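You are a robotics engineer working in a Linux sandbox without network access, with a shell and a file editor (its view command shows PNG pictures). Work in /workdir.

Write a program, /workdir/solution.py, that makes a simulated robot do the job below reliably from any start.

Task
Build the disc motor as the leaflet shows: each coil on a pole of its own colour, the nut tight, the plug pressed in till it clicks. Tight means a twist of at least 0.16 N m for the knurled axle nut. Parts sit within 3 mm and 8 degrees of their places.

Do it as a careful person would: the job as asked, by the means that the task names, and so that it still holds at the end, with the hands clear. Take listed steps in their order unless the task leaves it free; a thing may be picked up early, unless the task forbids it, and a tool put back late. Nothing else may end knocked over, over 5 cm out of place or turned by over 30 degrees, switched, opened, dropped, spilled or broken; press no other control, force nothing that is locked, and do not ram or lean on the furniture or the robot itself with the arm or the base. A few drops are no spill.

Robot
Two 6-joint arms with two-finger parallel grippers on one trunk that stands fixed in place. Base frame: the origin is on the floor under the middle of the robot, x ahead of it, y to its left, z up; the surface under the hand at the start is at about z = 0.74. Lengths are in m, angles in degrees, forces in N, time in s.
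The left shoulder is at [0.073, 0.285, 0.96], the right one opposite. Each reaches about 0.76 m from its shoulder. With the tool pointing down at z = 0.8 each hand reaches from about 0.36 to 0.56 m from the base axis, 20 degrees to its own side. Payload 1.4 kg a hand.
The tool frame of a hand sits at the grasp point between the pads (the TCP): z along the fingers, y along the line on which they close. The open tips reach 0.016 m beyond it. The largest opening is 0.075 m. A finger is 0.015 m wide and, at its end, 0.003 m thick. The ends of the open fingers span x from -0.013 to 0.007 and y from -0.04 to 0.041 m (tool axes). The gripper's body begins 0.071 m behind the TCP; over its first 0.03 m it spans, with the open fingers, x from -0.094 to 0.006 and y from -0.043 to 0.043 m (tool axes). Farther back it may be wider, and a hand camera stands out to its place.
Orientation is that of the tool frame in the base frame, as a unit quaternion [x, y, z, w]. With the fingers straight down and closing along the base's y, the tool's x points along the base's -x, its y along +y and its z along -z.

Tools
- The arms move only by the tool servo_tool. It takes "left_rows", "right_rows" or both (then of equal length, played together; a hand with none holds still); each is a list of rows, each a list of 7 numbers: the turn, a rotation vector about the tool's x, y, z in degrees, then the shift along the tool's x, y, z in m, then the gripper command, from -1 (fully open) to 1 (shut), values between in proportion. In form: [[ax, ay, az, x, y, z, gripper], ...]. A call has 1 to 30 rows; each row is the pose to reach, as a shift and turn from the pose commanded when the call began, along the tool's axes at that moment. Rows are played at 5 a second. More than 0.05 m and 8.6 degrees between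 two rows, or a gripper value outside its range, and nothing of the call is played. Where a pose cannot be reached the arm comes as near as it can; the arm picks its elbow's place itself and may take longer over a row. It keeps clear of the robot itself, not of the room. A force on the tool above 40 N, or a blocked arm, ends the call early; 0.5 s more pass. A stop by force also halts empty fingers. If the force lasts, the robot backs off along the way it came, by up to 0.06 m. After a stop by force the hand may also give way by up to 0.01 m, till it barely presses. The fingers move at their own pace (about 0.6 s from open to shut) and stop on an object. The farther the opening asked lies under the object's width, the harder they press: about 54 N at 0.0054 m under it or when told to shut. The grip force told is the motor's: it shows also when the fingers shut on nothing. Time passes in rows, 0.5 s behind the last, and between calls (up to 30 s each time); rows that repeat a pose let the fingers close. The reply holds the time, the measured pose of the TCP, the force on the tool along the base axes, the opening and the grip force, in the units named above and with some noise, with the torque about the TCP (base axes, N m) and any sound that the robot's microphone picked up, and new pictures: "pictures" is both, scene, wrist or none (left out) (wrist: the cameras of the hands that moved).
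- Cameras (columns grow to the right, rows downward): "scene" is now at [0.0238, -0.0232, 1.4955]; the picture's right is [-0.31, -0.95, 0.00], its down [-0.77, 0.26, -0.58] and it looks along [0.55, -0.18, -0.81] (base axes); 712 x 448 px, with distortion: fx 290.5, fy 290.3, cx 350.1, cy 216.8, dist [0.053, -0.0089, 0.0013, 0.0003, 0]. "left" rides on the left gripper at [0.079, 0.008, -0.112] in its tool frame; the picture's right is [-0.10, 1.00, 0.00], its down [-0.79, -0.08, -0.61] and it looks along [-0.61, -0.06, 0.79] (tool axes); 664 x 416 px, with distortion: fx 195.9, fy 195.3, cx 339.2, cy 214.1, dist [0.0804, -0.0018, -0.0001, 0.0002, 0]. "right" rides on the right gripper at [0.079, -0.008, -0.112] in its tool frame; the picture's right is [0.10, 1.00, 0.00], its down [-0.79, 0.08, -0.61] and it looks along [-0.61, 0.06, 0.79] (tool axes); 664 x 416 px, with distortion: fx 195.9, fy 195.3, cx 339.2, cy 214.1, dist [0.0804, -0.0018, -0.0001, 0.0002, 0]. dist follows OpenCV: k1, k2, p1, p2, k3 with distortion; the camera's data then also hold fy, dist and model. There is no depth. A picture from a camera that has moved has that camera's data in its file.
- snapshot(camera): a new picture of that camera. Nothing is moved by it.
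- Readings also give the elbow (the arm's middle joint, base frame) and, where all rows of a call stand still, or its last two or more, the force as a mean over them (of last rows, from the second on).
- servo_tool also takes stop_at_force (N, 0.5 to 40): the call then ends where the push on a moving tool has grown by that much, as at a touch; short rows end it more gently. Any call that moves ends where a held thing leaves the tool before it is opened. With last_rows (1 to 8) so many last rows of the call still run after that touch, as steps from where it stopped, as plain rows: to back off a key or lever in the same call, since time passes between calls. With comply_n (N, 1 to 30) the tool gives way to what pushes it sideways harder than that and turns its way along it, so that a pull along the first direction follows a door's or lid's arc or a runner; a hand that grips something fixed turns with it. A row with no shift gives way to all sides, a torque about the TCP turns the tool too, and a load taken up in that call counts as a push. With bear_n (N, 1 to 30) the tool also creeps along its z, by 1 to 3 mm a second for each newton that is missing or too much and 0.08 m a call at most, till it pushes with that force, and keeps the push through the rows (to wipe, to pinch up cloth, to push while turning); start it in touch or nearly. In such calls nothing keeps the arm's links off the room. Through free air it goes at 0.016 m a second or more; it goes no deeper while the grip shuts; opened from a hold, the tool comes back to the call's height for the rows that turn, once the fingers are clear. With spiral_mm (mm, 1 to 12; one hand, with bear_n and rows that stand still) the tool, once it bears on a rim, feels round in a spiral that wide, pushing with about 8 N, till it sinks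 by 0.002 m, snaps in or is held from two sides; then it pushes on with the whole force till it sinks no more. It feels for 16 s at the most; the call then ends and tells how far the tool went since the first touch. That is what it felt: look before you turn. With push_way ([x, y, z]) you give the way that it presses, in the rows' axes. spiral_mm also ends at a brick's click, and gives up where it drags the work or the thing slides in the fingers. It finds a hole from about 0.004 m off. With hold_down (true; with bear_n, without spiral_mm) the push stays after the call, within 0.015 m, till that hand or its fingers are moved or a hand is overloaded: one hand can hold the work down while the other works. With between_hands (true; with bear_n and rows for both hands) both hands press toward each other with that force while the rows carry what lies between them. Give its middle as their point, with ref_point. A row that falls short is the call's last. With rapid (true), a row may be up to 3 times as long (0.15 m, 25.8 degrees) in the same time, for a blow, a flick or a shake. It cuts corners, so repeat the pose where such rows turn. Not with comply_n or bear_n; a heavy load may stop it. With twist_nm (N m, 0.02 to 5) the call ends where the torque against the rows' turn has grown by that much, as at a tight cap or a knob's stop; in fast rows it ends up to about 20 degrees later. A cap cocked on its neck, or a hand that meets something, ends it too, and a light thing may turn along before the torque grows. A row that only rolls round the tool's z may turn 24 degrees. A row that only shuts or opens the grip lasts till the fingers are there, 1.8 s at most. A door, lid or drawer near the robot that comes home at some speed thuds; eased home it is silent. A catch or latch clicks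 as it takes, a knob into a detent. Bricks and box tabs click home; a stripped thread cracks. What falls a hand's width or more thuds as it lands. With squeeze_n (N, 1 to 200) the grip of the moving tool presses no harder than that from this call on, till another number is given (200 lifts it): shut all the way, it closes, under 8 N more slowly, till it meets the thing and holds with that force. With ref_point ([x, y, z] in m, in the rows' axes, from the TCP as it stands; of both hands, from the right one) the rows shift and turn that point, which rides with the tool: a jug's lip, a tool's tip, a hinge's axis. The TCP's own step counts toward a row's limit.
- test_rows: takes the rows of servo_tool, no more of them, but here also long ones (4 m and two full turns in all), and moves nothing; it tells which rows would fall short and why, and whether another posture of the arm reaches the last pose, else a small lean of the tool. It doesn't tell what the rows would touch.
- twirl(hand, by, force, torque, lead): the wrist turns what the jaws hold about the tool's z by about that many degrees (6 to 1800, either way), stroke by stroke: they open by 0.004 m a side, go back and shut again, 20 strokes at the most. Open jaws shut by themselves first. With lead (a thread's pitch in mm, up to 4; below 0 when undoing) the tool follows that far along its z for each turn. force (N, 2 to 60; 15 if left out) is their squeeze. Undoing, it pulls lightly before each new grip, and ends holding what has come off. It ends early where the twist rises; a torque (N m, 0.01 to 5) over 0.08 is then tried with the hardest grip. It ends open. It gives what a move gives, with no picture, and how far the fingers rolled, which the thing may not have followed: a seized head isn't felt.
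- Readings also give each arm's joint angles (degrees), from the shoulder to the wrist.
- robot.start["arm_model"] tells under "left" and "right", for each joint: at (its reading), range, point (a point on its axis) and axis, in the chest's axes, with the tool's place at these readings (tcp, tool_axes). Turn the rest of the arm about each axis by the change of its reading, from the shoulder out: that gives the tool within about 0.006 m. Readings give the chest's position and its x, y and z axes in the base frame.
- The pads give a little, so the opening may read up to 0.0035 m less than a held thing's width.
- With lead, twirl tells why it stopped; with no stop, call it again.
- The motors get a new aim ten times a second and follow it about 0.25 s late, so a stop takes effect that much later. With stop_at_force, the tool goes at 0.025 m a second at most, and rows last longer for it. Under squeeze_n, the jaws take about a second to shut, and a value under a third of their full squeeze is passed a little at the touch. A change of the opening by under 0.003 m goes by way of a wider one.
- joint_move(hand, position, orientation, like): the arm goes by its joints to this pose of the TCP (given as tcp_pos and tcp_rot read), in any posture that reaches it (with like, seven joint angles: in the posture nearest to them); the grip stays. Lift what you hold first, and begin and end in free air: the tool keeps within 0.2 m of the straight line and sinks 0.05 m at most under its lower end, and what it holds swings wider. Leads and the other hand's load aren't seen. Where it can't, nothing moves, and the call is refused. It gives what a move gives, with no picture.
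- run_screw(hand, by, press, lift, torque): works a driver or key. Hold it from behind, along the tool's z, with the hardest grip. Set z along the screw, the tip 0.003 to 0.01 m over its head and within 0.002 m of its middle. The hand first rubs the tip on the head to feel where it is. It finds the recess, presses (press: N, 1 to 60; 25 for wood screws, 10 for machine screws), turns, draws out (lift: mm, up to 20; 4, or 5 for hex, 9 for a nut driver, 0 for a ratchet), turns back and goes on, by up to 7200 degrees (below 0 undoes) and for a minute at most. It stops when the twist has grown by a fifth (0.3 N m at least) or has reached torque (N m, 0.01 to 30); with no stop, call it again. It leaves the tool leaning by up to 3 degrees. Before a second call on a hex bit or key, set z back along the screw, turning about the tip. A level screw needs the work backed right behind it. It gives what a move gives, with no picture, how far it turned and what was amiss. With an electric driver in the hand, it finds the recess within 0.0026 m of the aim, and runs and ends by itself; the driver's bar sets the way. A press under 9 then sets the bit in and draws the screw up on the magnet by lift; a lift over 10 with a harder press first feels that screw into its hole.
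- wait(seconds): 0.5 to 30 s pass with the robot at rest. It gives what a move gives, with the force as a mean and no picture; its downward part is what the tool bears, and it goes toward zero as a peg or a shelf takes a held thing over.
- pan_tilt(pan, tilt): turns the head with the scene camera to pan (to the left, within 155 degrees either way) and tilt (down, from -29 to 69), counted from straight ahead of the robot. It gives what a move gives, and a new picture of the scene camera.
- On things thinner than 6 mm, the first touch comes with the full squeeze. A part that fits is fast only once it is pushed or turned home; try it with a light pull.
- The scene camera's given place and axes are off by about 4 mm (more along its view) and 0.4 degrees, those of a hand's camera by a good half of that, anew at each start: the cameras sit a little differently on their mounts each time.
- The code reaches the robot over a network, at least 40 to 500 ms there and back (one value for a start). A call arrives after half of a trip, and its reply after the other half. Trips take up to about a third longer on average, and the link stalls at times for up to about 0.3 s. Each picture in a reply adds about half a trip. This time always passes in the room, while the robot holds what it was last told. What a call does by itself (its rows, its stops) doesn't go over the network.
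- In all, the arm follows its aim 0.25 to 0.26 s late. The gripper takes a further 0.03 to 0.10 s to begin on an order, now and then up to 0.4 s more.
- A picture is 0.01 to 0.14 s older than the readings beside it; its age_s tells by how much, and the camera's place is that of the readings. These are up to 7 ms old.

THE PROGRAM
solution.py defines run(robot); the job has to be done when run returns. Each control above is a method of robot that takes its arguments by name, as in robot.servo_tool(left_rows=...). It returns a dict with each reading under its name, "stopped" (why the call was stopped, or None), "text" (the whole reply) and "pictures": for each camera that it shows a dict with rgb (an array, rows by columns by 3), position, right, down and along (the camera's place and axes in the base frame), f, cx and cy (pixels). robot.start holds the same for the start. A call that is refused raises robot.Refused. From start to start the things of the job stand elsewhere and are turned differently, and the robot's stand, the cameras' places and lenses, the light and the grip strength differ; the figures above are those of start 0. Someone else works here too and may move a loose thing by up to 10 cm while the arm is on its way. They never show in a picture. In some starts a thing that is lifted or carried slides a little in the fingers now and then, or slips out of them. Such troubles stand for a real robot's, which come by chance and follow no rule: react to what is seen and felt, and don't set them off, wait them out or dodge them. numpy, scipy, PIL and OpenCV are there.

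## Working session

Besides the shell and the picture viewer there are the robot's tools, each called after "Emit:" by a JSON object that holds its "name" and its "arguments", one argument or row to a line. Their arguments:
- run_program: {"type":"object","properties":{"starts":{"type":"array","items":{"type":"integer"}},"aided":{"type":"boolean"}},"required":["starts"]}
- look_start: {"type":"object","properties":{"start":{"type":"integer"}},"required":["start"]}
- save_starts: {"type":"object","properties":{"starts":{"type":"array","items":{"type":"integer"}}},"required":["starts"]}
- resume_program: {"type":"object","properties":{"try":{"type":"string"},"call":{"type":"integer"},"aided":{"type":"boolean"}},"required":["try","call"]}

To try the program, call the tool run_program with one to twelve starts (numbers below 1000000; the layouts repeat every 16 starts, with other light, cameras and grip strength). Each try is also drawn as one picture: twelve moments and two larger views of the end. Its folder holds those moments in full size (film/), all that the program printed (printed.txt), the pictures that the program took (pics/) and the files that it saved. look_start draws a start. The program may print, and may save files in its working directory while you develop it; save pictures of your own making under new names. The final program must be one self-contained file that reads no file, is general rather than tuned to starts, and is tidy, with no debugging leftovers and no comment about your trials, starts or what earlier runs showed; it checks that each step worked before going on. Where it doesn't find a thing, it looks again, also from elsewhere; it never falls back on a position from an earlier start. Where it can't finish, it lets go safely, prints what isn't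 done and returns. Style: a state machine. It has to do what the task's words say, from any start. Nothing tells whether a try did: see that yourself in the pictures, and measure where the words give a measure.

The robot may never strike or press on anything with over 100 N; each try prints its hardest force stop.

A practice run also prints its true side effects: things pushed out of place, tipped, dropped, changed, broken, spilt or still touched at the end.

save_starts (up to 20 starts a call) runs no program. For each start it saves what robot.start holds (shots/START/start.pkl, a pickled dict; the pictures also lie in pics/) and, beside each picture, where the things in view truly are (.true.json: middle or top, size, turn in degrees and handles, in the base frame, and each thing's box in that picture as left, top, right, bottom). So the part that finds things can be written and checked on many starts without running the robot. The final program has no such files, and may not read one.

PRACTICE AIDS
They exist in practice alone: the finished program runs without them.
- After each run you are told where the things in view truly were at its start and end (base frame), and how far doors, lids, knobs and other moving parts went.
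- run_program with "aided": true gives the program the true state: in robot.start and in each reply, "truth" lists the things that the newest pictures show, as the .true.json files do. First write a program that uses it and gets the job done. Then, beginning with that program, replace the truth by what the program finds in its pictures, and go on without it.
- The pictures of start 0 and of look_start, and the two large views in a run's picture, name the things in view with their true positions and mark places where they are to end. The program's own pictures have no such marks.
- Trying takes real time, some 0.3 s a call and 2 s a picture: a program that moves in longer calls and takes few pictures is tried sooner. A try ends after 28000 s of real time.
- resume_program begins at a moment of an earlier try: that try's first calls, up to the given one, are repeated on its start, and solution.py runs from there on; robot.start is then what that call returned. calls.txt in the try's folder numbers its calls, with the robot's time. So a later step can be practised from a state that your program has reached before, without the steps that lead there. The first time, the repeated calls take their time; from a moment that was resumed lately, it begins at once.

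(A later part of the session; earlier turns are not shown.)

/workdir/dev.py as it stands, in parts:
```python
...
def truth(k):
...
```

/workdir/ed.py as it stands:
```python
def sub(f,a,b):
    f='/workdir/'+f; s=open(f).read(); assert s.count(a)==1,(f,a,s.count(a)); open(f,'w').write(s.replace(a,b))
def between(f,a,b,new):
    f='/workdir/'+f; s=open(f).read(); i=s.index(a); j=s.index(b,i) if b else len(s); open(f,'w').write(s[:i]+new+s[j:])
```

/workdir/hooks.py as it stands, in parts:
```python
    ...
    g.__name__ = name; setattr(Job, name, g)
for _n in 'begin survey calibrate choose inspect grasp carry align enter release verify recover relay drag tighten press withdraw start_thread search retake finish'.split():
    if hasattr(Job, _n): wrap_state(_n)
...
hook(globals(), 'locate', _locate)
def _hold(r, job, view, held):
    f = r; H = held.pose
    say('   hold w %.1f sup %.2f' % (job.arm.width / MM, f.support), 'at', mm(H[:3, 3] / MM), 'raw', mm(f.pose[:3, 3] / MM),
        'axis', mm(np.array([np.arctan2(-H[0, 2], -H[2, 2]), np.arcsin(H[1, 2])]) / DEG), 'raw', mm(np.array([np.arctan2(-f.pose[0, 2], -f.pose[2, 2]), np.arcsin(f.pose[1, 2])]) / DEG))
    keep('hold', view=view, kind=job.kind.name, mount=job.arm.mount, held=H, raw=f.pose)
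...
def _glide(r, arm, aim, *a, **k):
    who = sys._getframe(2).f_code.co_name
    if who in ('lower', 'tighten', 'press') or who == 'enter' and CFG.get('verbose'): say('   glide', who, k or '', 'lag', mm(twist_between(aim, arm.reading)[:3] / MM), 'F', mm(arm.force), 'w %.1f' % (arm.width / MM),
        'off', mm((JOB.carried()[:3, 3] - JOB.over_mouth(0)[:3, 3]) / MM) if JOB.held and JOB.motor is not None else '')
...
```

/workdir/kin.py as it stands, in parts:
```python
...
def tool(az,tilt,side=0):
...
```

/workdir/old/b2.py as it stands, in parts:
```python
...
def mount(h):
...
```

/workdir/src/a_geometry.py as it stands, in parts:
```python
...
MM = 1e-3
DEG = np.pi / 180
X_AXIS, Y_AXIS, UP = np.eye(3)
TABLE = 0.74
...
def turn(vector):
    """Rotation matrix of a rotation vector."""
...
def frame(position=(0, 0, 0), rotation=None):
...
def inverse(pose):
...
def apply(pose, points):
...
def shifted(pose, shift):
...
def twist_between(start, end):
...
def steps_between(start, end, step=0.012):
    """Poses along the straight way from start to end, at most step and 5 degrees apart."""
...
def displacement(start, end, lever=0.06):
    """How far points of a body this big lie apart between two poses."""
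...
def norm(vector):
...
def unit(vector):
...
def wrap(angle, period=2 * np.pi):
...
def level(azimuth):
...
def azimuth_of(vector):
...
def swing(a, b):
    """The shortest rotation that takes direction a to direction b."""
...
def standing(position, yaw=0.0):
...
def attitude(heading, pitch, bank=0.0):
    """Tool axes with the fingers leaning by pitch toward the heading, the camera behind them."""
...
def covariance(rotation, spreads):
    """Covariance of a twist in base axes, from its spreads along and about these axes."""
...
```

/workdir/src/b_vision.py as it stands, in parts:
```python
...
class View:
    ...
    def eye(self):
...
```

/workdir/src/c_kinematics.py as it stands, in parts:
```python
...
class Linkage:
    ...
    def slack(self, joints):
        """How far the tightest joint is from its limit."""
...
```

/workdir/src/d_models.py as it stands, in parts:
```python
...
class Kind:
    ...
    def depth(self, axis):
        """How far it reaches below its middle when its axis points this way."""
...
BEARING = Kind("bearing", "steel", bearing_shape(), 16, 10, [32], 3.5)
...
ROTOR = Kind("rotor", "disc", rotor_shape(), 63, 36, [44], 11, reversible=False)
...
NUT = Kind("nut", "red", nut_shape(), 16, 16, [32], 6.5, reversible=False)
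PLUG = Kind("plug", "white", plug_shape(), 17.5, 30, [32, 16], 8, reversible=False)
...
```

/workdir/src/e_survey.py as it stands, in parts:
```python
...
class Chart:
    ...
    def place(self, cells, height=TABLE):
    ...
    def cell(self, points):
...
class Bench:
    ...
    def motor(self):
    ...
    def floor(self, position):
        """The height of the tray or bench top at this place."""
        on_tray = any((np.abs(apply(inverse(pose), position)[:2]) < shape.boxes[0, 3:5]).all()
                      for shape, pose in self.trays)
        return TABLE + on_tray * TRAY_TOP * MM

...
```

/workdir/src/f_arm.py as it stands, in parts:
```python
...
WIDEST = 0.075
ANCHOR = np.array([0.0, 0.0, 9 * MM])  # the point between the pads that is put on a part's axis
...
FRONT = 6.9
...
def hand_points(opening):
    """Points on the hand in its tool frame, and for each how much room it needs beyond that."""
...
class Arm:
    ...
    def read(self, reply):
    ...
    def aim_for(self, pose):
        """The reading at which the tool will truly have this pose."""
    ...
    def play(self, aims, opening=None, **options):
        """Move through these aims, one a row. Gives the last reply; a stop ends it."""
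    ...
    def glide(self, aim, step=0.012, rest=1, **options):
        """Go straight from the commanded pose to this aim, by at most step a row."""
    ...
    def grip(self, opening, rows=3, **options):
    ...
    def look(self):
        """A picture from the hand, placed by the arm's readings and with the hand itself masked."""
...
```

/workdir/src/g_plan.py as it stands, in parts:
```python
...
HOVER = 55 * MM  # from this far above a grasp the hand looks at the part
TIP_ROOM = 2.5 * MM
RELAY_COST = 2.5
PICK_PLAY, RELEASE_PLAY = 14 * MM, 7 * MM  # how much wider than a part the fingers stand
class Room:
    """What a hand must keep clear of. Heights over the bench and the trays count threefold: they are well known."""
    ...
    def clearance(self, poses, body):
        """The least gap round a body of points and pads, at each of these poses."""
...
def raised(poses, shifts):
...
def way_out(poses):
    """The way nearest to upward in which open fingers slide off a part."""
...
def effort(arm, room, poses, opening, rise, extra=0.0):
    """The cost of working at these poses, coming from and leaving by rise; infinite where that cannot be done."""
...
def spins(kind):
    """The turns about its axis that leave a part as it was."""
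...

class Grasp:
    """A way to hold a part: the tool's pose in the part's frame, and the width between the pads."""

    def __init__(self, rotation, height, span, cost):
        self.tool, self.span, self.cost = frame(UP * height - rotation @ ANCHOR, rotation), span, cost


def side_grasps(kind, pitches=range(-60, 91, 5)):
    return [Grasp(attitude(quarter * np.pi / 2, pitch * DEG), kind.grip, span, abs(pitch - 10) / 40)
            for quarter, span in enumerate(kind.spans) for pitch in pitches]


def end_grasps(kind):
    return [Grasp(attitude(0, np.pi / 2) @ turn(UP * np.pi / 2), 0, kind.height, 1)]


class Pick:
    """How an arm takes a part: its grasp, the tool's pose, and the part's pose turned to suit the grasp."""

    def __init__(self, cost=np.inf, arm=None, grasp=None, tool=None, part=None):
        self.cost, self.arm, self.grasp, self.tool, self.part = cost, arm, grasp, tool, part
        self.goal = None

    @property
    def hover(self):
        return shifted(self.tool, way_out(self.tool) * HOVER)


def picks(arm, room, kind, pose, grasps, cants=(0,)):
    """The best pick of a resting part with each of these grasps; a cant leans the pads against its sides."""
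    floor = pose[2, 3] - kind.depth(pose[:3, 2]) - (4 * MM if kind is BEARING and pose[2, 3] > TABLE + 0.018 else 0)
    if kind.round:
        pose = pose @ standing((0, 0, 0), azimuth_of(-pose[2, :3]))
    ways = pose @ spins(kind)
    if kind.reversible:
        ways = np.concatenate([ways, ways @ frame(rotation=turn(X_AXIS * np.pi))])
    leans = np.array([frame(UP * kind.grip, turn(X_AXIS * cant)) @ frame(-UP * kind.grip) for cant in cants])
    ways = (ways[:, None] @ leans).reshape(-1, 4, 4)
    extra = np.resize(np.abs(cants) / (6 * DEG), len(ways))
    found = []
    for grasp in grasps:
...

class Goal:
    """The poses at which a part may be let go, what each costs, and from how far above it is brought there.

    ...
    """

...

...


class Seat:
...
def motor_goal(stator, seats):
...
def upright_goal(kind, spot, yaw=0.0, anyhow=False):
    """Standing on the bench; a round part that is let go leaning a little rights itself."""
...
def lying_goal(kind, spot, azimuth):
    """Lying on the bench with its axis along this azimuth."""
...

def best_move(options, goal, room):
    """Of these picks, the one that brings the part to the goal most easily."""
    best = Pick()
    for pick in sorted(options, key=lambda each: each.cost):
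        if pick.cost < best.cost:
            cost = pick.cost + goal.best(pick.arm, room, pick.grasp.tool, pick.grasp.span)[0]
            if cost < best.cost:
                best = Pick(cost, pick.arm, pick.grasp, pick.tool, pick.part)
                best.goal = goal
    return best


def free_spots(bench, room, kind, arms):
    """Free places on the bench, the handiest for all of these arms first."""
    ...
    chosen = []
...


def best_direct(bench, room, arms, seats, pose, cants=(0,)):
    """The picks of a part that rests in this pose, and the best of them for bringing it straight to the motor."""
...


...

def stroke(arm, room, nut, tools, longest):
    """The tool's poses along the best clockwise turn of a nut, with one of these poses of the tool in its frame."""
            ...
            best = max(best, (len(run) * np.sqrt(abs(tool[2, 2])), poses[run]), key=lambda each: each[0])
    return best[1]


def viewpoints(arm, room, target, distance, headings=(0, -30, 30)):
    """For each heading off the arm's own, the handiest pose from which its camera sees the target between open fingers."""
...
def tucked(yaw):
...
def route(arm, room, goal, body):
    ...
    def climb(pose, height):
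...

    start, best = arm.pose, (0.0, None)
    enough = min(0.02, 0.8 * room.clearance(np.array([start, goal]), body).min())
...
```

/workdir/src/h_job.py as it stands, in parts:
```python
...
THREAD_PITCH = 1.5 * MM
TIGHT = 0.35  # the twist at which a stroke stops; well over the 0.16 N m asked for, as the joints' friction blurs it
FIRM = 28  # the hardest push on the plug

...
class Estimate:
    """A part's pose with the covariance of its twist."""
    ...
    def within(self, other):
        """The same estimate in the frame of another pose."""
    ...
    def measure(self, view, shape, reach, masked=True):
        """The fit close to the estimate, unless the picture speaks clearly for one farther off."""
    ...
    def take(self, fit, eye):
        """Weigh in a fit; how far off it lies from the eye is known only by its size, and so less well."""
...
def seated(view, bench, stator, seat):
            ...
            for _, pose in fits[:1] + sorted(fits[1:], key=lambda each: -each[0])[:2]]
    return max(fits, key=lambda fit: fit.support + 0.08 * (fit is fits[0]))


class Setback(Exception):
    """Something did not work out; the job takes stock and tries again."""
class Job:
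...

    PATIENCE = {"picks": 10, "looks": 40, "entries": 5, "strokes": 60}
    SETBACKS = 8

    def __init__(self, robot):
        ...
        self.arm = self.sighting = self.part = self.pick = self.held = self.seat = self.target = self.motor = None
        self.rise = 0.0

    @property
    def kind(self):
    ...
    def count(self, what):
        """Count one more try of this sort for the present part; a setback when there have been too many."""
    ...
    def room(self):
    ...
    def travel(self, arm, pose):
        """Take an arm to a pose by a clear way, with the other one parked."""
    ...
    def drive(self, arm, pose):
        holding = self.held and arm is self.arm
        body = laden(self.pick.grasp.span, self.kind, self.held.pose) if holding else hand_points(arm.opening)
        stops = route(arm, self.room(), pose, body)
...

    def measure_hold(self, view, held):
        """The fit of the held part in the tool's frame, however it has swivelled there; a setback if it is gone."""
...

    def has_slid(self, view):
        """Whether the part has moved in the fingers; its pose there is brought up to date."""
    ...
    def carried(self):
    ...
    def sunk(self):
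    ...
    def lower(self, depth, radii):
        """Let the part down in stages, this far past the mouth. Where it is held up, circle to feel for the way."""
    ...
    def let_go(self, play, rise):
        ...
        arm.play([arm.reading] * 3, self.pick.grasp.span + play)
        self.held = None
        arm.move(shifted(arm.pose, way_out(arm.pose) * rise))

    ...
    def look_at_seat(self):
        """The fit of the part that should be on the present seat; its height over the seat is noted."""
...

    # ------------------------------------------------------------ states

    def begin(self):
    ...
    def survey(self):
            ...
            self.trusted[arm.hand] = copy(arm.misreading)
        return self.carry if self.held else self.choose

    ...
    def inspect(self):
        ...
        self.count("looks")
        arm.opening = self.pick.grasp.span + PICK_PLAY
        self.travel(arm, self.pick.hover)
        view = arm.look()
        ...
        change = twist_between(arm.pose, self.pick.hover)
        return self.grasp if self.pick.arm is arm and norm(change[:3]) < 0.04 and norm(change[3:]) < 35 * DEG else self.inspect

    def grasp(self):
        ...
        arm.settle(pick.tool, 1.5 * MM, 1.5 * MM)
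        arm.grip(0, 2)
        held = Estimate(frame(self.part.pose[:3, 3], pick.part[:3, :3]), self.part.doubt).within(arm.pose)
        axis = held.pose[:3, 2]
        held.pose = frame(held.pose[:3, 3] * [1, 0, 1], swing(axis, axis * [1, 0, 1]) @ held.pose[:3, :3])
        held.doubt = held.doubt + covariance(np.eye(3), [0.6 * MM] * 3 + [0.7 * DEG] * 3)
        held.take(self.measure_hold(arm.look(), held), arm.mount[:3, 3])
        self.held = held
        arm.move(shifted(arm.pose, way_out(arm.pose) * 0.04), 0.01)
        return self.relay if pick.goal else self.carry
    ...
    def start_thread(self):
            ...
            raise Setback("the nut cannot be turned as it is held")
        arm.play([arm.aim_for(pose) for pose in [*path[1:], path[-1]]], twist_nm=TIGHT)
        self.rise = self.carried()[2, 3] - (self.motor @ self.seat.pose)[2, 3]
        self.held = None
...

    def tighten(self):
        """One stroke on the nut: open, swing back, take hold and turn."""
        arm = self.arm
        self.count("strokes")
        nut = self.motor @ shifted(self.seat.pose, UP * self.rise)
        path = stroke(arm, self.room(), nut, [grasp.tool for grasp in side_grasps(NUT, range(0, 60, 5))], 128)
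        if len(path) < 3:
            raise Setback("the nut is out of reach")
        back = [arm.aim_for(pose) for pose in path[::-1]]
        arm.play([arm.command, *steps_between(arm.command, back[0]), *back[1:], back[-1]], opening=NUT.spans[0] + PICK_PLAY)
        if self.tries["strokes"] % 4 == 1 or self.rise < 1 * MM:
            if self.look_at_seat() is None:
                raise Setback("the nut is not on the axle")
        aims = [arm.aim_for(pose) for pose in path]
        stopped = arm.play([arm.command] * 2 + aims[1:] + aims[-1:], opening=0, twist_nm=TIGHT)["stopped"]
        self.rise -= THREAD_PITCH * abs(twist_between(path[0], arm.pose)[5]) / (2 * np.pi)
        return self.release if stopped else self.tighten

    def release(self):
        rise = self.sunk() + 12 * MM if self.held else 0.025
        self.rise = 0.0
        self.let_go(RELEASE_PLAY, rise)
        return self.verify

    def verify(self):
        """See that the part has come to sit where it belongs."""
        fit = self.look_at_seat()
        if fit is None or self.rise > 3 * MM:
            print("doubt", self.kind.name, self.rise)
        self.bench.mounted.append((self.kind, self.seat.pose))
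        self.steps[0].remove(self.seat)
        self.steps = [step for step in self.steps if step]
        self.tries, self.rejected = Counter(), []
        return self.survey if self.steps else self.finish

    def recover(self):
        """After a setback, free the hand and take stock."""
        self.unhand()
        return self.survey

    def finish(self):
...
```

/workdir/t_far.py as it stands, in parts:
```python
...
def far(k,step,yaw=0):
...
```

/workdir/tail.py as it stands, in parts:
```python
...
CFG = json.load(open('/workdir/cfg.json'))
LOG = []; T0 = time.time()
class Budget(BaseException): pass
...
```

```bash
cd /workdir && cp -r src old/src_$(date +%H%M) && python - <<'E'
from ed import *
g='src/g_plan.py'
between(g,'class Grasp:','class Goal:','''class Grasp:
    """A way to hold a part: the tool's pose in the part's frame, and the width between the pads."""

    def __init__(self, rotation, height, span, cost, anchor=ANCHOR):
        self.tool, self.span, self.cost = frame(UP * height - rotation @ anchor, rotation), span, cost


def side_grasps(kind, pitches=range(-60, 91, 5)):
    return [Grasp(attitude(quarter * np.pi / 2, pitch * DEG), kind.grip, span, abs(pitch - 10) / 40)
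            for quarter, span in enumerate(kind.spans) for pitch in pitches]


def end_grasps(kind):
    return [Grasp(attitude(0, np.pi / 2) @ turn(UP * np.pi / 2), 0, kind.height, 1)]


def rough_grasps(kind):
    """Grasps with the very tips or with the pads askew: good enough to bring a part to a better place."""
    grasps = []
    for cant, skew, tip, pitch in product([0] if kind is ROTOR else (-24, -18, -10, 0, 10, 18, 24),
                                          (0, 5) if kind.round else range(0, 180, 15), (12, 15, 18, 21), range(36, 61, 4)):
        rotation = turn(UP * skew * DEG) @ turn(X_AXIS * cant * DEG) @ attitude(0, pitch * DEG)
        across = kind.spans[0] if kind.round else np.abs(rotation[:2, 1]) @ kind.spans[::-1]
        height = min(kind.grip, kind.height / 2 - 3 * MM - across / 2 * np.tan(abs(cant) * DEG))
        cost = 2 + abs(cant) / 6 + ((tip - 9) / 5) ** 2 + (0 if kind.round else abs(wrap(skew, 90)) / 15)
        grasps.append(Grasp(rotation, height, across + abs(rotation[2, 1]) * kind.height / 4, cost, UP * tip * MM))
    return grasps


class Pick:
    """How an arm takes a part: its grasp, the tool's pose, and the part's pose turned to suit the grasp.

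    With a goal the part is put there and not on the motor; with a pull it is not taken but drawn along the bench.
    """

    def __init__(self, cost=np.inf, arm=None, grasp=None, tool=None, part=None, goal=None, pull=None):
        self.cost, self.arm, self.grasp, self.tool, self.part = cost, arm, grasp, tool, part
        self.goal, self.pull = goal, pull

    @property
    def hover(self):
        return shifted(self.tool, way_out(self.tool) * HOVER)


def cheapest(*options):
    return min(options, key=lambda each: each.cost)


def picks(arms, room, kind, pose, grasps):
    """The best pick of a resting part for each arm and each of these grasps, as far as there is one."""
    floor = pose[2, 3] - kind.depth(pose[:3, 2]) - (4 * MM if kind is BEARING and pose[2, 3] > TABLE + 0.018 else 0)
    if kind.round:
        pose = pose @ standing((0, 0, 0), azimuth_of(-pose[2, :3]))
    ways = pose @ spins(kind)
    if kind.reversible:
        ways = np.concatenate([ways, ways @ frame(rotation=turn(X_AXIS * np.pi))])
    found = []
    for arm, grasp in product(arms, grasps):
        tools, opening = ways @ grasp.tool, grasp.span + PICK_PLAY
        tips = hand_points(opening)[0][:10]
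        out = way_out(tools)
        lift = np.maximum(floor + TIP_ROOM - (tools[:, 2, :3] @ tips.T + tools[:, 2, 3:]).min(1), 0)
        tools = raised(tools, out * lift[:, None])
        usable = (lift < 4.5 * MM) & (out[:, 2] > 0.8)
        cost = effort(arm, room, tools, opening, out * HOVER, np.where(usable, lift / (3 * MM), np.inf))
        best = cost.argmin()
        if np.isfinite(cost[best]):
            found.append(Pick(cost[best] + grasp.cost, arm, grasp, tools[best], ways[best]))
    return sorted(found, key=lambda each: each.cost)


''')
between(g,'def best_move(','def free_spots(','''def best_move(options, goal, room):
    """Of these picks, the one that brings the part to the goal most easily."""
    best = Pick()
    for pick in options:
        if pick.cost < best.cost:
            cost = pick.cost + goal.best(pick.arm, room, pick.grasp.tool, pick.grasp.span)[0]
            best = cheapest(best, Pick(cost, pick.arm, pick.grasp, pick.tool, pick.part, goal))
    return best


''')
between(g,'def best_direct(','def stroke(','''def best_direct(bench, room, arms, seats, pose):
    """The picks of a part that rests in this pose, and the best of them for bringing it straight to the motor."""
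    kind = seats[0].kind
    options = picks(arms, room, kind, pose, side_grasps(kind))
    best = best_move(options, motor_goal(bench.stator, seats), room)
    best.goal = None
    return options, best


def best_relay(bench, room, arms, seats, options):
    """The best of these picks for standing the part on the bench, at a place from which it can go on to the motor."""
    kind, best = seats[0].kind, Pick()
    serving = min(arms, key=lambda arm: norm(apply(bench.stator, seats[0].pose[:3, 3]) - arm.linkage.base))
    for carrier in arms:
        own, found = [pick for pick in options if pick.arm is carrier][:40], 0
        for spot in free_spots(bench, room, kind, {carrier, serving}) if own else ():
            for yaw in azimuth_of(spot - serving.linkage.base) + np.arange(1 if kind.round else 4) * np.pi / 4:
                move = best_move(own, upright_goal(kind, spot, yaw), room)
                if move.cost + RELAY_COST < best.cost:
                    onward = best_direct(bench, room, arms, seats, standing(spot + UP * kind.height / 2, yaw))[1]
                    move.cost += RELAY_COST + onward.cost
                    best, found = cheapest(best, move), found + np.isfinite(move.cost)
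            if found >= 3:
                break
    return best


def best_turn(bench, room, arms, kind, pose, options):
    """The best pick for laying a lying part nearer to its arm, and pointing at it."""
    best = Pick()
    for arm in arms:
        own = [pick for pick in options if pick.arm is arm] + picks([arm], room, kind, pose, end_grasps(kind))
        for spot in free_spots(bench, room, kind, [arm])[:4]:
            best = cheapest(best, best_move(own, lying_goal(kind, spot, azimuth_of(spot - arm.linkage.base)), room))
    return best


def best_pull(bench, room, arms, pose):
    """The best way to put the fingertips on the rotor's disc and draw it nearer."""
    best, middle = Pick(), np.r_[pose[:2, 3], TABLE + 5 * MM]
    rim = middle + np.array([level(angle) for angle in np.arange(36) * np.pi / 18]) * (ROTOR.radius + 4 * MM)
    for arm, aside in product(arms, np.arange(-60, 61, 10) * DEG):
        outward = azimuth_of(middle - arm.linkage.base)
        way, lengths = -level(outward + aside), np.arange(1, 17) * 5 * MM
        rims = rim + way * lengths[:, None, None]
        free = (room.gaps(rims).min(1) > min(room.gaps(rim).min(), 0)) & bench.chart.bench[bench.chart.cell(rims)].all(1)
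        pull = way * lengths[np.cumprod(free) > 0].max(initial=0)
        gain = -pull @ level(outward)
        if gain > 8 * MM:
            rotations = [turn(UP * (outward + heading * DEG)) @ turn(X_AXIS * cant * DEG) @ attitude(0, pitch * DEG)
                         for heading, cant, pitch in product(range(-30, 31, 10), range(-30, 31, 10), range(36, 61, 3))]
            touch = middle - level(outward + aside / 2) * 0.8 * ROTOR.radius
            tools = np.array([frame(touch - rotation @ [FRONT * MM, 0, 15 * MM], rotation) for rotation in rotations])
            cost = np.maximum(*[effort(arm, room, raised(tools, shift), 0, UP * HOVER) for shift in (0, pull)])
            cost += 10 + np.abs(tools[:, 2, 1]) * 5 + 0.3 / gain
            best = cheapest(best, Pick(cost.min(), arm, Grasp(np.eye(3), 0, 0, 0), tools[cost.argmin()], pose, pull=pull))
    return best


def plan(bench, room, arms, seats, pose):
    """How to take a part that rests in this pose."""
    kind = seats[0].kind
    options, best = best_direct(bench, room, arms, seats, pose)
    if best.cost > RELAY_COST + 4:
        best = cheapest(best, best_relay(bench, room, arms, seats, options))
    if best.cost > 12:
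        best = cheapest(best, best_relay(bench, room, arms, seats, picks(arms, room, kind, pose, rough_grasps(kind))))
    if not best.arm and kind.round and abs(pose[2, 2]) < 0.5:
        best = best_turn(bench, room, arms, kind, pose, options)
    if best.cost > 20 and kind is ROTOR:
        best = cheapest(best, best_pull(bench, room, arms, pose))
    return best


''')
between(g,'    start, best = arm.pose, (0.0, None)','    return best[1]\n'+'@@','') if False else None
s=open(g).read();i=s.index('    start, best = arm.pose, (0.0, None)')
s=s[:i]+'''    start, best = arm.pose, (-0.016, None)
    for through_tuck, height in product((False, True), TABLE + np.array([0, 0.12, 0.16, 0.2, 0.26])):
        first, last = climb(start, height), climb(goal, height)[::-1]
        stops = first + [tucked(first[-1][0]), tucked(last[0][0])] * through_tuck + last
        joints = np.vstack([np.linspace(a, b, 2 + int(norm(b - a) / (1.5 * DEG))) for a, b in pairwise(stops)])
        if arm.linkage.slack(joints).min() > 0:
            poses = arm.poses(joints)
            gaps = room.clearance(poses, body)
            # Close to its two ends the way need not be much clearer than they are.
            needed = np.min([gaps[end] - 2 * MM + 0.1 * np.linalg.norm(poses[:, :3, 3] - poses[end, :3, 3], axis=1)
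                             for end in (0, -1)], 0)
            spare = (gaps - np.minimum(needed, 0.02)).min()
            if spare >= 0:
                return stops[1:]
            if (gaps > np.minimum(needed, 2 * MM)).all():
                best = max(best, (spare, stops[1:]), key=lambda each: each[0])
    return best[1]
'''
s=s.replace("start, best = arm.pose, (-0.016, None)","start, best = arm.pose, (-np.inf, None)")
open(g,'w').write(s)
sub('src/e_survey.py','< shape.boxes[0, 3:5]).all()','< shape.boxes[0, 3:5] + 4 * MM).all()')
E
cat > t_far3.py <<'E'
from t_far import *
for k,step,yaw in((13,2,0),(7,6,0),(8,6,0),(7,9,0),(7,9,.8),(7,9,1.6),(8,9,0),(8,9,.8),(8,9,2.4)):
    b,arms,seats,kind,s,pose=far(k,step,yaw);room=Room(b,s);t=time.time()
    if step==9: pose[:3,3]+=unit((pose[:3,3]-arms[1].linkage.base)*[1,1,0])*.02
    p=plan(b,room,arms,seats,pose)
    print(k,kind.name,p.arm and p.arm.hand,'%.1f'%p.cost,'%.1fs'%(time.time()-t),p.arm and (p.arm.joints(p.tool)/DEG,'cant %.0f'%(np.arcsin(p.tool[2,1])/DEG),apply(inverse(p.tool),pose[:3,3])/MM,p.grasp.span,p.pull,p.goal and p.goal.poses[0][:3,3]))
E
python t_far3.py
```

```text
13 blue coil left 22.7 3.4s (array([-24.96,  87.73,  11.41,  23.26,  -7.  ,  25.82]), 'cant 18', array([ 3.51, -1.38, 23.37]), np.float64(0.029854101966249685), None, array([0.42, 0.  , 0.76]))
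7 rotor right 19.3 3.7s (array([10.36, 79.09, 27.35, 23.63,  0.65, 40.24]), 'cant 30', array([-32.45,  17.8 ,  44.06]), 0, array([-0.08,  0.02, -0.  ]), None)
8 rotor right 18.2 3.4s (array([ 9.4 , 77.31, 30.96, 21.8 ,  1.67, 39.39]), 'cant 30', array([-24.64,  28.32,  45.2 ]), 0, array([-0.08, -0.02, -0.  ]), None)
7 plug right 12.1 3.2s (array([ -5.17,  78.57,  28.46,  17.12,  11.23, -19.53]), 'cant -10', array([ 6.53,  1.39, 16.41]), np.float64(0.035820593130463166), None, array([0.36, 0.  , 0.76]))
7 plug right 13.8 2.8s (array([ -5.35,  78.73,  28.11,  17.44,  12.07, -20.12]), 'cant -10', array([ 6.53,  1.39, 16.41]), np.float64(0.03647261637907783), None, array([0.36, 0.  , 0.76]))
7 plug right 13.2 2.8s (array([ -5.53,  78.9 ,  27.71,  17.78,  12.91, -20.7 ]), 'cant -10', array([ 6.53,  1.39, 16.41]), np.float64(0.024678765285342862), None, array([0.36, 0.  , 0.76]))
8 plug right 16.1 2.0s (array([ 4.07, 79.47, 24.88, 19.72, -3.38,  2.28]), 'cant 0', array([ 6.63,  0.  , 25.47]), np.float64(0.032), None, array([0.36, 0.  , 0.76]))
8 plug right 17.0 3.0s (array([  4.43,  82.97,  19.71,  22.6 , -13.15,  38.61]), 'cant 24', array([ 5.16, -2.92, 16.03]), np.float64(0.024735374055639074), None, array([0.36, 0.  , 0.76]))
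8 plug right 17.9 2.7s (array([  8.29,  85.45,  16.18,  24.47, -29.9 ,  48.22]), 'cant 24', array([ 4.16, -2.23, 17.81]), np.float64(0.03228397946763173), None, array([0.36, 0.  , 0.76]))
```

```bash
cd /workdir && python - <<'E'
from ed import *
h='src/h_job.py'
s=open(h).read()
s=s.replace('self.pick.grasp.span','self.span')
s=s.replace('arm.opening = self.span + PICK_PLAY\n        self.travel(arm, self.pick.hover)','arm.opening = self.pick.grasp.span + PICK_PLAY\n        self.travel(arm, self.pick.hover)')
open(h,'w').write(s)
sub(h,'''TIGHT = 0.35  # the twist at which a stroke stops; well over the 0.16 N m asked for, as the joints' friction blurs it
''','''# Twists on the nut. They are well over the 0.16 N m asked for, as the joints' friction blurs the reading.
STALL, TIGHT = 0.35, 0.45
''')
sub(h,'''    return max(fits, key=lambda fit: fit.support + 0.08 * (fit is fits[0]))
''','''    for fit in fits:
        fit.support *= min(fit.count / 45, 1)
    return max(fits, key=lambda fit: fit.support + 0.08 * (fit is fits[0]))


def pinched(kind, pose, width):
    """The poses, in the tool's frame, that a part may have once the pads have closed on it: squared up, or as it was."""
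    poses = [frame(pose[:3, 3] * [1, 0, 1], pose[:3, :3])]
    if kind.round and abs(pose[1, 2]) < 0.8:
        normal = unit(Y_AXIS - pose[:3, 2] * pose[1, 2])
    else:
        normal = pose[:3, 2 if kind.round else int(width > np.mean(kind.spans))]
    squared = frame(poses[0][:3, 3], swing(normal * np.sign(normal[1]), Y_AXIS) @ pose[:3, :3])
    return [squared] + poses * bool(abs(normal[1]) < np.cos(7 * DEG))
''')
sub(h,'''PATIENCE = {"picks": 10, "looks": 40, "entries": 5, "strokes": 60}''','''PATIENCE = {"picks": 10, "looks": 40, "entries": 5, "retakes": 3, "strokes": 60}''')
sub(h,'''        self.rise = 0.0

    @property''','''        self.span, self.rise, self.released = 0.0, 0.0, None

    @property''')
between(h,'    def measure_hold(','    def has_slid(','''    def measure_hold(self, view, *guesses):
        """The fit of the held part in the tool's frame, however it has swivelled there; a setback if it is gone."""
        arm = self.arm
        if min(self.kind.height, *self.kind.spans) - 5 * MM < arm.width < self.span + 6 * MM:
            view = copy(view)
            view.pose = arm.mount
            fit = max((guess.measure(view, self.kind.shape, 12, masked=False) for guess in guesses), key=lambda each: each.support)
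            for angle in np.array([-60, -45, -30, -15, 15, 30, 45, 60]) * DEG if fit.support < 0.45 else ():
                swivelled = frame(ANCHOR, turn(Y_AXIS * angle)) @ frame(-ANCHOR) @ guesses[0].pose
                other = Estimate(swivelled, guesses[0].doubt).measure(view, self.kind.shape, 12, masked=False)
                fit = other if other.support > max(fit.support + 0.1, 0.5) else fit
            if fit.support > 0.3:
                return fit
        raise Setback("it is not in the fingers as it should be")

''')
sub(h,'''        self.held = None
        arm.move(shifted(arm.pose, way_out(arm.pose) * rise))''','''        self.held, self.released = None, self.held
        arm.move(shifted(arm.pose, way_out(arm.pose) * rise))''')
sub(h,'''    # ------------------------------------------------------------ states
''','''    def swing_back(self):
        """Open on the nut and go to the start of the next stroke. Gives the tool's poses along that stroke."""
        arm = self.arm
        self.count("strokes")
        nut = self.motor @ shifted(self.seat.pose, UP * max(self.rise, 0))
        path = stroke(arm, self.room(), nut, [grasp.tool for grasp in side_grasps(NUT, range(0, 60, 5))], 128)
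        if len(path) < 3:
            raise Setback("the nut is out of reach")
        back = [arm.aim_for(pose) for pose in path[::-1]]
        arm.play([arm.command, *steps_between(arm.command, back[0]), *back[1:], back[-1]], opening=self.span + PICK_PLAY)
        return path

    # ------------------------------------------------------------ states
''')
sub(h,'''        return self.grasp if self.pick.arm is arm and norm(change[:3]) < 0.04 and norm(change[3:]) < 35 * DEG else self.inspect
''','''        if self.pick.arm is not arm or norm(change[:3]) > 0.04 or norm(change[3:]) > 35 * DEG:
            return self.inspect
        return self.grasp if self.pick.pull is None else self.drag

    def drag(self):
        """Press on the rotor's disc and draw it within reach."""
        arm, pick = self.arm, self.pick
        self.count("picks")
        arm.opening = 0
        arm.move(shifted(pick.tool, UP * 0.02))
        arm.glide(arm.aim_for(shifted(pick.tool, -UP * 10 * MM)), 0.005)
        arm.glide(shifted(arm.command, pick.pull), 0.005)
        arm.move(shifted(arm.pose, UP * 0.05))
        return self.survey
''')
between(h,'        arm.grip(0, 2)\n','        self.held = held\n','''        arm.grip(0, 2)
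        before, self.span = Estimate(frame(self.part.pose[:3, 3], pick.part[:3, :3]), self.part.doubt).within(arm.pose), pick.grasp.span
        doubt = before.doubt + covariance(np.eye(3), [0.6 * MM] * 3 + [0.7 * DEG] * 3)
        guesses = [Estimate(pose, doubt * (4 if pick.goal else 1)) for pose in pinched(self.kind, before.pose, arm.width)]
        fit = self.measure_hold(arm.look(), *guesses)
        held = min(guesses, key=lambda guess: displacement(guess.pose, fit.pose))
        held.take(fit, arm.mount[:3, 3])
''')
sub(h,'''        self.held = held
        arm.move''','''        self.held, self.span = held, arm.width + 2.2 * MM
        arm.move''')
sub(h,'twist_nm=TIGHT)\n        self.rise = self.carried()','twist_nm=STALL)\n        self.rise = self.carried()')
between(h,'    def tighten(self):','    def recover(self):','''    def tighten(self):
        """One quick stroke on the nut: swing back, take hold and turn."""
        arm, path = self.arm, self.swing_back()
        if (self.tries["strokes"] % 4 == 1 or self.rise < 1 * MM) and self.look_at_seat() is None:
            return self.verify
        aims = [arm.aim_for(pose) for pose in path]
        stopped = arm.play([arm.command] * 2 + aims[1:] + aims[-1:], opening=0, twist_nm=STALL)["stopped"]
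        self.rise -= THREAD_PITCH * abs(twist_between(path[0], arm.pose)[5]) / (2 * np.pi)
        return self.snug if stopped or self.rise < -0.5 * MM else self.tighten

    def snug(self):
        """With the nut down on the collar, turn it in small steps until the twist is beyond doubt."""
        arm, path = self.arm, self.swing_back()
        if self.look_at_seat() is None or self.rise > SEATED:
            return self.tighten
        arm.grip(0, 2)
        axle, twists = frame(self.motor[:3, 3]), []
        for _ in range(8):
            arm.glide(axle @ standing((0, 0, 0), -3 * DEG) @ inverse(axle) @ arm.command, rest=2)
            twists.append((arm.torque + np.cross((arm.pose - axle)[:3, 3], arm.force))[2])
            if twists[-1] > TIGHT:
                break
        self.tight = twists[-1] > TIGHT or min(twists[-3:]) > STALL - 0.05
        return self.release if self.tight else self.tighten

    def release(self):
        rise = self.sunk() + 12 * MM if self.held else 0.025
        self.rise = 0.0
        self.let_go(RELEASE_PLAY, rise)
        return self.verify

    def verify(self):
        """See that the part has come to sit where it belongs; if it does not show, look from other sides."""
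        arm, seat = self.arm, self.seat
        fit = self.look_at_seat()
        for heading in (0, -35, 35):
            for pose in viewpoints(arm, self.room(), apply(self.bench.stator, seat.pose[:3, 3]), 0.17, [heading]) if fit is None else ():
                arm.opening = WIDEST
                self.travel(arm, pose)
                fit = self.look_at_seat()
        if fit is None:
            raise Setback("it is not on its seat")
        if self.kind is NUT and not self.tight:
            return self.tighten
        if self.rise > SEATED:
            return self.retake
        self.bench.mounted.append((self.kind, seat.pose))
        self.steps[0].remove(seat)
        self.steps = [step for step in self.steps if step]
        self.tries, self.rejected = Counter(), []
        return self.survey if self.steps else self.finish

    def retake(self):
        """Take hold of a part that is hung up on its way, and ease it home."""
        arm, seat = self.arm, self.seat
        self.count("retakes")
        tool = self.motor @ frame(seat.pose[:3, 3] + UP * self.rise, self.target[:3, :3]) @ inverse(self.released.pose)
        arm.opening = self.span + RELEASE_PLAY
        self.travel(arm, shifted(tool, UP * max(seat.travel - self.rise + 12 * MM, 0.03)))
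        arm.move(tool, 0.007)
        arm.grip(0, 2)
        self.held, arm.heard = self.released, ""
        self.has_slid(arm.look())
        self.lower(seat.travel, (2, 3.5))
        return self.press if self.kind is PLUG else self.release

''')
sub(h,'FIRM = 28','SEATED = 2.2 * MM  # a part that shows higher than this over its seat is not home\nFIRM = 28')
sub(h,'self.span, self.rise, self.released = 0.0, 0.0, None','self.span, self.rise, self.released, self.tight = 0.0, 0.0, None, False')
E
sed -i 's/drag tighten press/drag tighten snug press/; s/def _hold(r, job, view, held):/def _hold(r, job, view, held, *more):/' hooks.py
sed -i "s/if who in ('lower', 'tighten', 'press')/if who in ('lower', 'tighten', 'press', 'drag', 'snug')/; s/'w %.1f' % (arm.width \/ MM),\$/'w %.1f' % (arm.width \/ MM), 'T', np.round(arm.torque * 100),/" hooks.py; grep -n "who in" hooks.py; ./mk '{"budget":130,"steps":[6,9],"verbose":0}'
```

```text
62:    if who in ('lower', 'tighten', 'press', 'drag', 'snug') or who == 'enter' and CFG.get('verbose'): say('   glide', who, k or '', 'lag', mm(twist_between(aim, arm.reading)[:3] / MM), 'F', mm(arm.force), 'w %.1f' % (arm.width / MM), 'T', np.round(arm.torque * 100),
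2262 solution.py
```

```bash
cd /workdir && python - <<'E'
from ed import *
h='src/h_job.py'
sub(h,'''        back = [arm.aim_for(pose) for pose in path[::-1]]
        arm.play([arm.command, *steps_between(arm.command, back[0]), *back[1:], back[-1]], opening=self.span + PICK_PLAY)
        return path
''','''        arm.opening = self.span + PICK_PLAY
        if norm(twist_between(arm.pose, path[-1])[:3]) > 0.02:
            self.travel(arm, shifted(path[0], UP * 0.035))
            arm.move(path[0], 0.007)
        else:
            back = [arm.aim_for(pose) for pose in path[::-1]]
            arm.play([arm.command, *steps_between(arm.command, back[0]), *back[1:], back[-1]])
        return path
''')
sub(h,"return self.carry if self.held else self.choose","return self.carry if self.held else self.verify if self.placed else self.choose")
sub(h,'self.span, self.rise, self.released, self.tight = 0.0, 0.0, None, False','self.span, self.rise, self.released = 0.0, 0.0, None\n        self.placed = self.tight = False')
sub(h,'''        self.held = None
        return self.tighten''','''        self.held, self.placed = None, True
        return self.tighten''')
sub(h,'''        self.rise = 0.0
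        self.let_go(RELEASE_PLAY, rise)''','''        self.rise, self.placed = 0.0, True
        self.let_go(RELEASE_PLAY, rise)''')
sub(h,'''        if fit is None:
            raise Setback("it is not on its seat")''','''        if fit is None:
            self.placed = False
            raise Setback("it is not on its seat")''')
sub(h,'''        self.tries, self.rejected = Counter(), []
        return self.survey if''','''        self.tries, self.rejected, self.placed = Counter(), [], False
        return self.survey if''')
sub(h,'''        self.held, arm.heard = self.released, ""
''','''        self.held, self.placed, arm.heard = self.released, False, ""
''')
sub('tail.py',"LOG = []; T0","CFG.update(CFG.get('per', {}).get(os.getcwd().split('start')[-1], {}))\nLOG = []; T0")
E
python - <<'E'
from dev import *
for k in range(16):
    print(k,[(t['name'],t['centre'],t['tilt'],t['yaw']) for t in truth(k) if t.get('tilt',0)>3 and 'leaf' not in t['name']])
E
```

```text
0 []
1 [('blue bobbin coil', [0.478, 0.171, 0.757], 29, -154.0), ('knurled axle nut', [0.364, -0.398, 0.753], 38, -170.0)]
2 [('red bobbin coil', [0.207, 0.338, 0.753], 90, -140.0)]
3 []
4 [('yellow bobbin coil', [0.488, 0.434, 0.757], 25, -148.0)]
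5 []
6 [('blue bobbin coil', [0.557, 0.352, 0.757], 29, -11.0)]
7 [('brass collar', [0.673, -0.251, 0.759], 90, 20.0)]
8 [('blue bobbin coil', [0.266, 0.263, 0.753], 90, 45.0)]
9 [('yellow bobbin coil', [0.411, 0.229, 0.753], 90, 87.0)]
10 [('brass collar', [0.291, -0.286, 0.76], 23, 103.0)]
11 []
12 []
13 []
14 []
15 [('red bobbin coil', [0.525, 0.542, 0.753], 90, -175.0)]
```

```bash
cd /workdir && ./mk '{"budget":170,"per":{"23":{"steps":[6,7,9]},"24":{"steps":[6,9,2]},"29":{"steps":[2]},"18":{"steps":[0]}}}'
```

```text
2270 solution.py
```

Emit:
{"name": "run_program", "arguments": {
  "starts": [23,24,29,18],
  "aided": true
}}

```text
start 23: the program ran to its end; ended at 572 s after 171 calls; force stops 0; side effects: none; picture: runs/014_start23/film.png
truly, at the start (base frame, m): motor stator middle [0.578, 0.0, 0.794], turned 43.0 degrees; red bobbin coil middle [0.405, 0.031, 0.752], turned -59.0 degrees; yellow bobbin coil middle [0.199, 0.056, 0.752], turned 8.0 degrees; blue bobbin coil middle [0.446, 0.202, 0.752], turned 143.0 degrees; red bobbin coil middle [0.426, -0.082, 0.752], turned 173.0 degrees; yellow bobbin coil middle [0.324, 0.015, 0.752], turned -93.0 degrees; blue bobbin coil middle [0.396, 0.432, 0.752], turned -131.0 degrees; red bobbin coil middle [0.369, 0.128, 0.752], turned -172.0 degrees; yellow bobbin coil middle [0.431, 0.097, 0.752], turned 155.0 degrees; blue bobbin coil middle [0.259, 0.296, 0.762], turned -172.0 degrees; ball bearing middle [0.539, -0.24, 0.761], turned -44.0 degrees; ball bearing middle [0.583, -0.194, 0.761], turned -44.0 degrees; bearing spacer middle [0.457, -0.144, 0.746], turned -113.0 degrees; rotor disc middle [0.793, -0.152, 0.758], turned 126.0 degrees; brass collar middle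 [0.673, -0.252, 0.759], turned 20.0 degrees; knurled axle nut middle [0.516, -0.16, 0.748], turned 134.0 degrees
truly, at the end (base frame, m): motor stator middle [0.578, 0.0, 0.794], turned 43.0 degrees; red bobbin coil middle [0.405, 0.031, 0.752], turned -59.0 degrees; yellow bobbin coil middle [0.199, 0.056, 0.752], turned 8.0 degrees; blue bobbin coil middle [0.446, 0.202, 0.752], turned 143.0 degrees; red bobbin coil middle [0.426, -0.082, 0.752], turned 173.0 degrees; yellow bobbin coil middle [0.324, 0.015, 0.752], turned -93.0 degrees; blue bobbin coil middle [0.396, 0.432, 0.752], turned -131.0 degrees; red bobbin coil middle [0.369, 0.128, 0.752], turned -172.0 degrees; yellow bobbin coil middle [0.431, 0.097, 0.752], turned 155.0 degrees; blue bobbin coil middle [0.259, 0.296, 0.762], turned -172.0 degrees; ball bearing middle [0.539, -0.24, 0.761], turned -44.0 degrees; ball bearing middle [0.583, -0.194, 0.761], turned -44.0 degrees; bearing spacer middle [0.457, -0.144, 0.746], turned -113.0 degrees; rotor disc middle [0.793, -0.152, 0.758], turned 126.0 degrees; brass collar middle [0.673, -0.252, 0.759], turned 20.0 degrees; knurled axle nut middle [0.516, -0.16, 0.748], turned 134.0 degrees
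rotor: too many picks

start 24: the program ran to its end; ended at 644 s after 171 calls; force stops 0; side effects: none; picture: runs/014_start24/film.png
truly, at the start (base frame, m): motor stator middle [0.567, -0.03, 0.794], turned 51.0 degrees; red bobbin coil middle [0.333, 0.0, 0.752], turned 35.0 degrees; yellow bobbin coil middle [0.405, 0.056, 0.752], turned -132.0 degrees; blue bobbin coil middle [0.459, 0.321, 0.752], turned 60.0 degrees; red bobbin coil middle [0.474, 0.063, 0.752], turned 26.0 degrees; yellow bobbin coil middle [0.498, 0.203, 0.752], turned 26.0 degrees; blue bobbin coil middle [0.266, 0.263, 0.753], turned 45.0 degrees; red bobbin coil middle [0.377, -0.046, 0.752], turned 165.0 degrees; yellow bobbin coil middle [0.408, 0.374, 0.752], turned -46.0 degrees; blue bobbin coil middle [0.46, -0.162, 0.752], turned 159.0 degrees; ball bearing middle [0.566, -0.268, 0.761], turned -45.0 degrees; ball bearing middle [0.611, -0.223, 0.761], turned -45.0 degrees; bearing spacer middle [0.395, -0.162, 0.746], turned 143.0 degrees; rotor disc middle [0.787, -0.142, 0.758], turned 41.0 degrees; brass collar middle [0.633, -0.298, 0.757], turned -90.0 degrees; knurled axle nut middle [0.528, -0.206, 0.748], turned 174.0 degrees
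truly, at the end (base frame, m): motor stator middle [0.567, -0.03, 0.794], turned 51.0 degrees; red bobbin coil middle [0.333, 0.0, 0.752], turned 35.0 degrees; yellow bobbin coil middle [0.405, 0.056, 0.752], turned -132.0 degrees; blue bobbin coil middle [0.459, 0.321, 0.752], turned 60.0 degrees; red bobbin coil middle [0.474, 0.063, 0.752], turned 26.0 degrees; yellow bobbin coil middle [0.498, 0.203, 0.752], turned 26.0 degrees; blue bobbin coil middle [0.266, 0.263, 0.753], turned 45.0 degrees; red bobbin coil middle [0.377, -0.046, 0.752], turned 165.0 degrees; yellow bobbin coil middle [0.408, 0.374, 0.752], turned -46.0 degrees; blue bobbin coil middle [0.46, -0.162, 0.752], turned 159.0 degrees; ball bearing middle [0.566, -0.268, 0.761], turned -45.0 degrees; ball bearing middle [0.611, -0.223, 0.761], turned -45.0 degrees; bearing spacer middle [0.395, -0.162, 0.746], turned 143.0 degrees; rotor disc middle [0.787, -0.142, 0.758], turned 41.0 degrees; brass collar middle [0.633, -0.298, 0.757], turned -90.0 degrees; knurled axle nut middle [0.528, -0.206, 0.748], turned 174.0 degrees
rotor: too many picks

start 29: the program ran to its end; ended at 483 s after 171 calls; force stops 1, the hardest at 40 N; side effects: none; picture: runs/014_start29/film.png
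truly, at the start (base frame, m): motor stator middle [0.547, -0.036, 0.794], turned -95.0 degrees; red bobbin coil middle [0.366, -0.051, 0.752], turned -113.0 degrees; blue bobbin coil middle [0.709, -0.022, 0.752], turned 8.0 degrees; red bobbin coil middle [0.338, 0.062, 0.752], turned 107.0 degrees; yellow bobbin coil middle [0.366, 0.148, 0.752], turned -36.0 degrees; blue bobbin coil middle [0.383, 0.3, 0.752], turned -19.0 degrees; red bobbin coil middle [0.474, 0.127, 0.752], turned 168.0 degrees; yellow bobbin coil middle [0.697, 0.179, 0.752], turned -46.0 degrees; blue bobbin coil middle [0.396, 0.08, 0.752], turned 161.0 degrees; ball bearing middle [0.365, -0.248, 0.761], turned -99.0 degrees; ball bearing middle [0.428, -0.258, 0.761], turned -99.0 degrees; bearing spacer middle [0.329, -0.19, 0.746], turned -156.0 degrees; rotor disc middle [0.668, -0.356, 0.758], turned 7.0 degrees; brass collar middle [0.309, -0.021, 0.747], turned -102.0 degrees; knurled axle nut middle [0.486, -0.303, 0.748], turned -91.0 degrees; bridge plug middle [0.335, -0.446, 0.755], turned 68.0 degrees
truly, at the end (base frame, m): motor stator middle [0.547, -0.036, 0.794], turned -95.0 degrees; red bobbin coil middle [0.366, -0.051, 0.752], turned -113.0 degrees; yellow bobbin coil middle [0.741, 0.312, 0.752], turned 114.0 degrees; blue bobbin coil middle [0.723, -0.033, 0.752], turned 47.0 degrees; red bobbin coil middle [0.338, 0.062, 0.752], turned 107.0 degrees; yellow bobbin coil middle [0.366, 0.148, 0.752], turned -36.0 degrees; blue bobbin coil middle [0.537, -0.062, 0.773], turned -37.0 degrees; red bobbin coil middle [0.474, 0.127, 0.752], turned 168.0 degrees; yellow bobbin coil middle [0.697, 0.179, 0.752], turned -46.0 degrees; blue bobbin coil middle [0.517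, 0.017, 0.773], turned 169.0 degrees; ball bearing middle [0.365, -0.248, 0.761], turned -99.0 degrees; ball bearing middle [0.428, -0.258, 0.761], turned -99.0 degrees; bearing spacer middle [0.329, -0.19, 0.746], turned -156.0 degrees; rotor disc middle [0.668, -0.356, 0.758], turned 7.0 degrees; brass collar middle [0.309, -0.021, 0.747], turned -102.0 degrees; knurled axle nut middle [0.486, -0.303, 0.748], turned -91.0 degrees
blue coil: it is not in the fingers as it should be
blue coil: out of reach
blue coil: out of reach
blue coil: none found
blue coil: out of reach
blue coil: out of reach
blue coil: none found
blue coil: out of reach

start 18: the program ran to its end; ended at 458 s after 171 calls; force stops 0; side effects: dm red3 is still touched; picture: runs/014_start18/film.png
truly, at the start (base frame, m): motor stator middle [0.484, 0.096, 0.794], turned -55.0 degrees; red bobbin coil middle [0.378, 0.241, 0.762], turned -167.0 degrees; yellow bobbin coil middle [0.244, 0.088, 0.752], turned 162.0 degrees; blue bobbin coil middle [0.517, 0.383, 0.752], turned 153.0 degrees; red bobbin coil middle [0.296, 0.413, 0.752], turned 43.0 degrees; yellow bobbin coil middle [0.367, -0.055, 0.752], turned 11.0 degrees; blue bobbin coil middle [0.282, 0.187, 0.762], turned 14.0 degrees; red bobbin coil middle [0.207, 0.338, 0.753], turned -140.0 degrees; yellow bobbin coil middle [0.283, 0.046, 0.752], turned -33.0 degrees; blue bobbin coil middle [0.296, 0.243, 0.762], turned 60.0 degrees; ball bearing middle [0.465, -0.191, 0.761], turned -46.0 degrees; ball bearing middle [0.511, -0.147, 0.761], turned -46.0 degrees; bearing spacer middle [0.554, -0.242, 0.756], turned -18.0 degrees; rotor disc middle [0.667, -0.073, 0.758], turned 2.0 degrees;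 brass collar middle [0.377, -0.146, 0.747], turned -162.0 degrees; knurled axle nut middle [0.629, -0.318, 0.748], turned -127.0 degrees
truly, at the end (base frame, m): motor stator middle [0.484, 0.096, 0.794], turned -55.0 degrees; red bobbin coil middle [0.469, 0.159, 0.773], turned -139.0 degrees; yellow bobbin coil middle [0.244, 0.088, 0.752], turned 162.0 degrees; red bobbin coil middle [0.433, 0.085, 0.773], turned -72.0 degrees; yellow bobbin coil middle [0.367, -0.055, 0.752], turned 11.0 degrees; blue bobbin coil middle [0.282, 0.187, 0.762], turned 14.0 degrees; red bobbin coil middle [0.516, 0.094, 0.8], turned -52.0 degrees; yellow bobbin coil middle [0.283, 0.046, 0.752], turned -33.0 degrees; blue bobbin coil middle [0.296, 0.243, 0.762], turned 60.0 degrees; ball bearing middle [0.465, -0.191, 0.761], turned -46.0 degrees; ball bearing middle [0.511, -0.147, 0.761], turned -46.0 degrees; bearing spacer middle [0.554, -0.242, 0.756], turned -18.0 degrees; rotor disc middle [0.667, -0.073, 0.758], turned 2.0 degrees; brass collar middle [0.377, -0.146, 0.747], turned -162.0 degrees; knurled axle nut middle [0.629, -0.318, 0.748], turned -127.0 degrees; bridge plug middle [0.43, -0.076, 0.755], turned -97.0 degrees
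red coil: none found
red coil: none found
```

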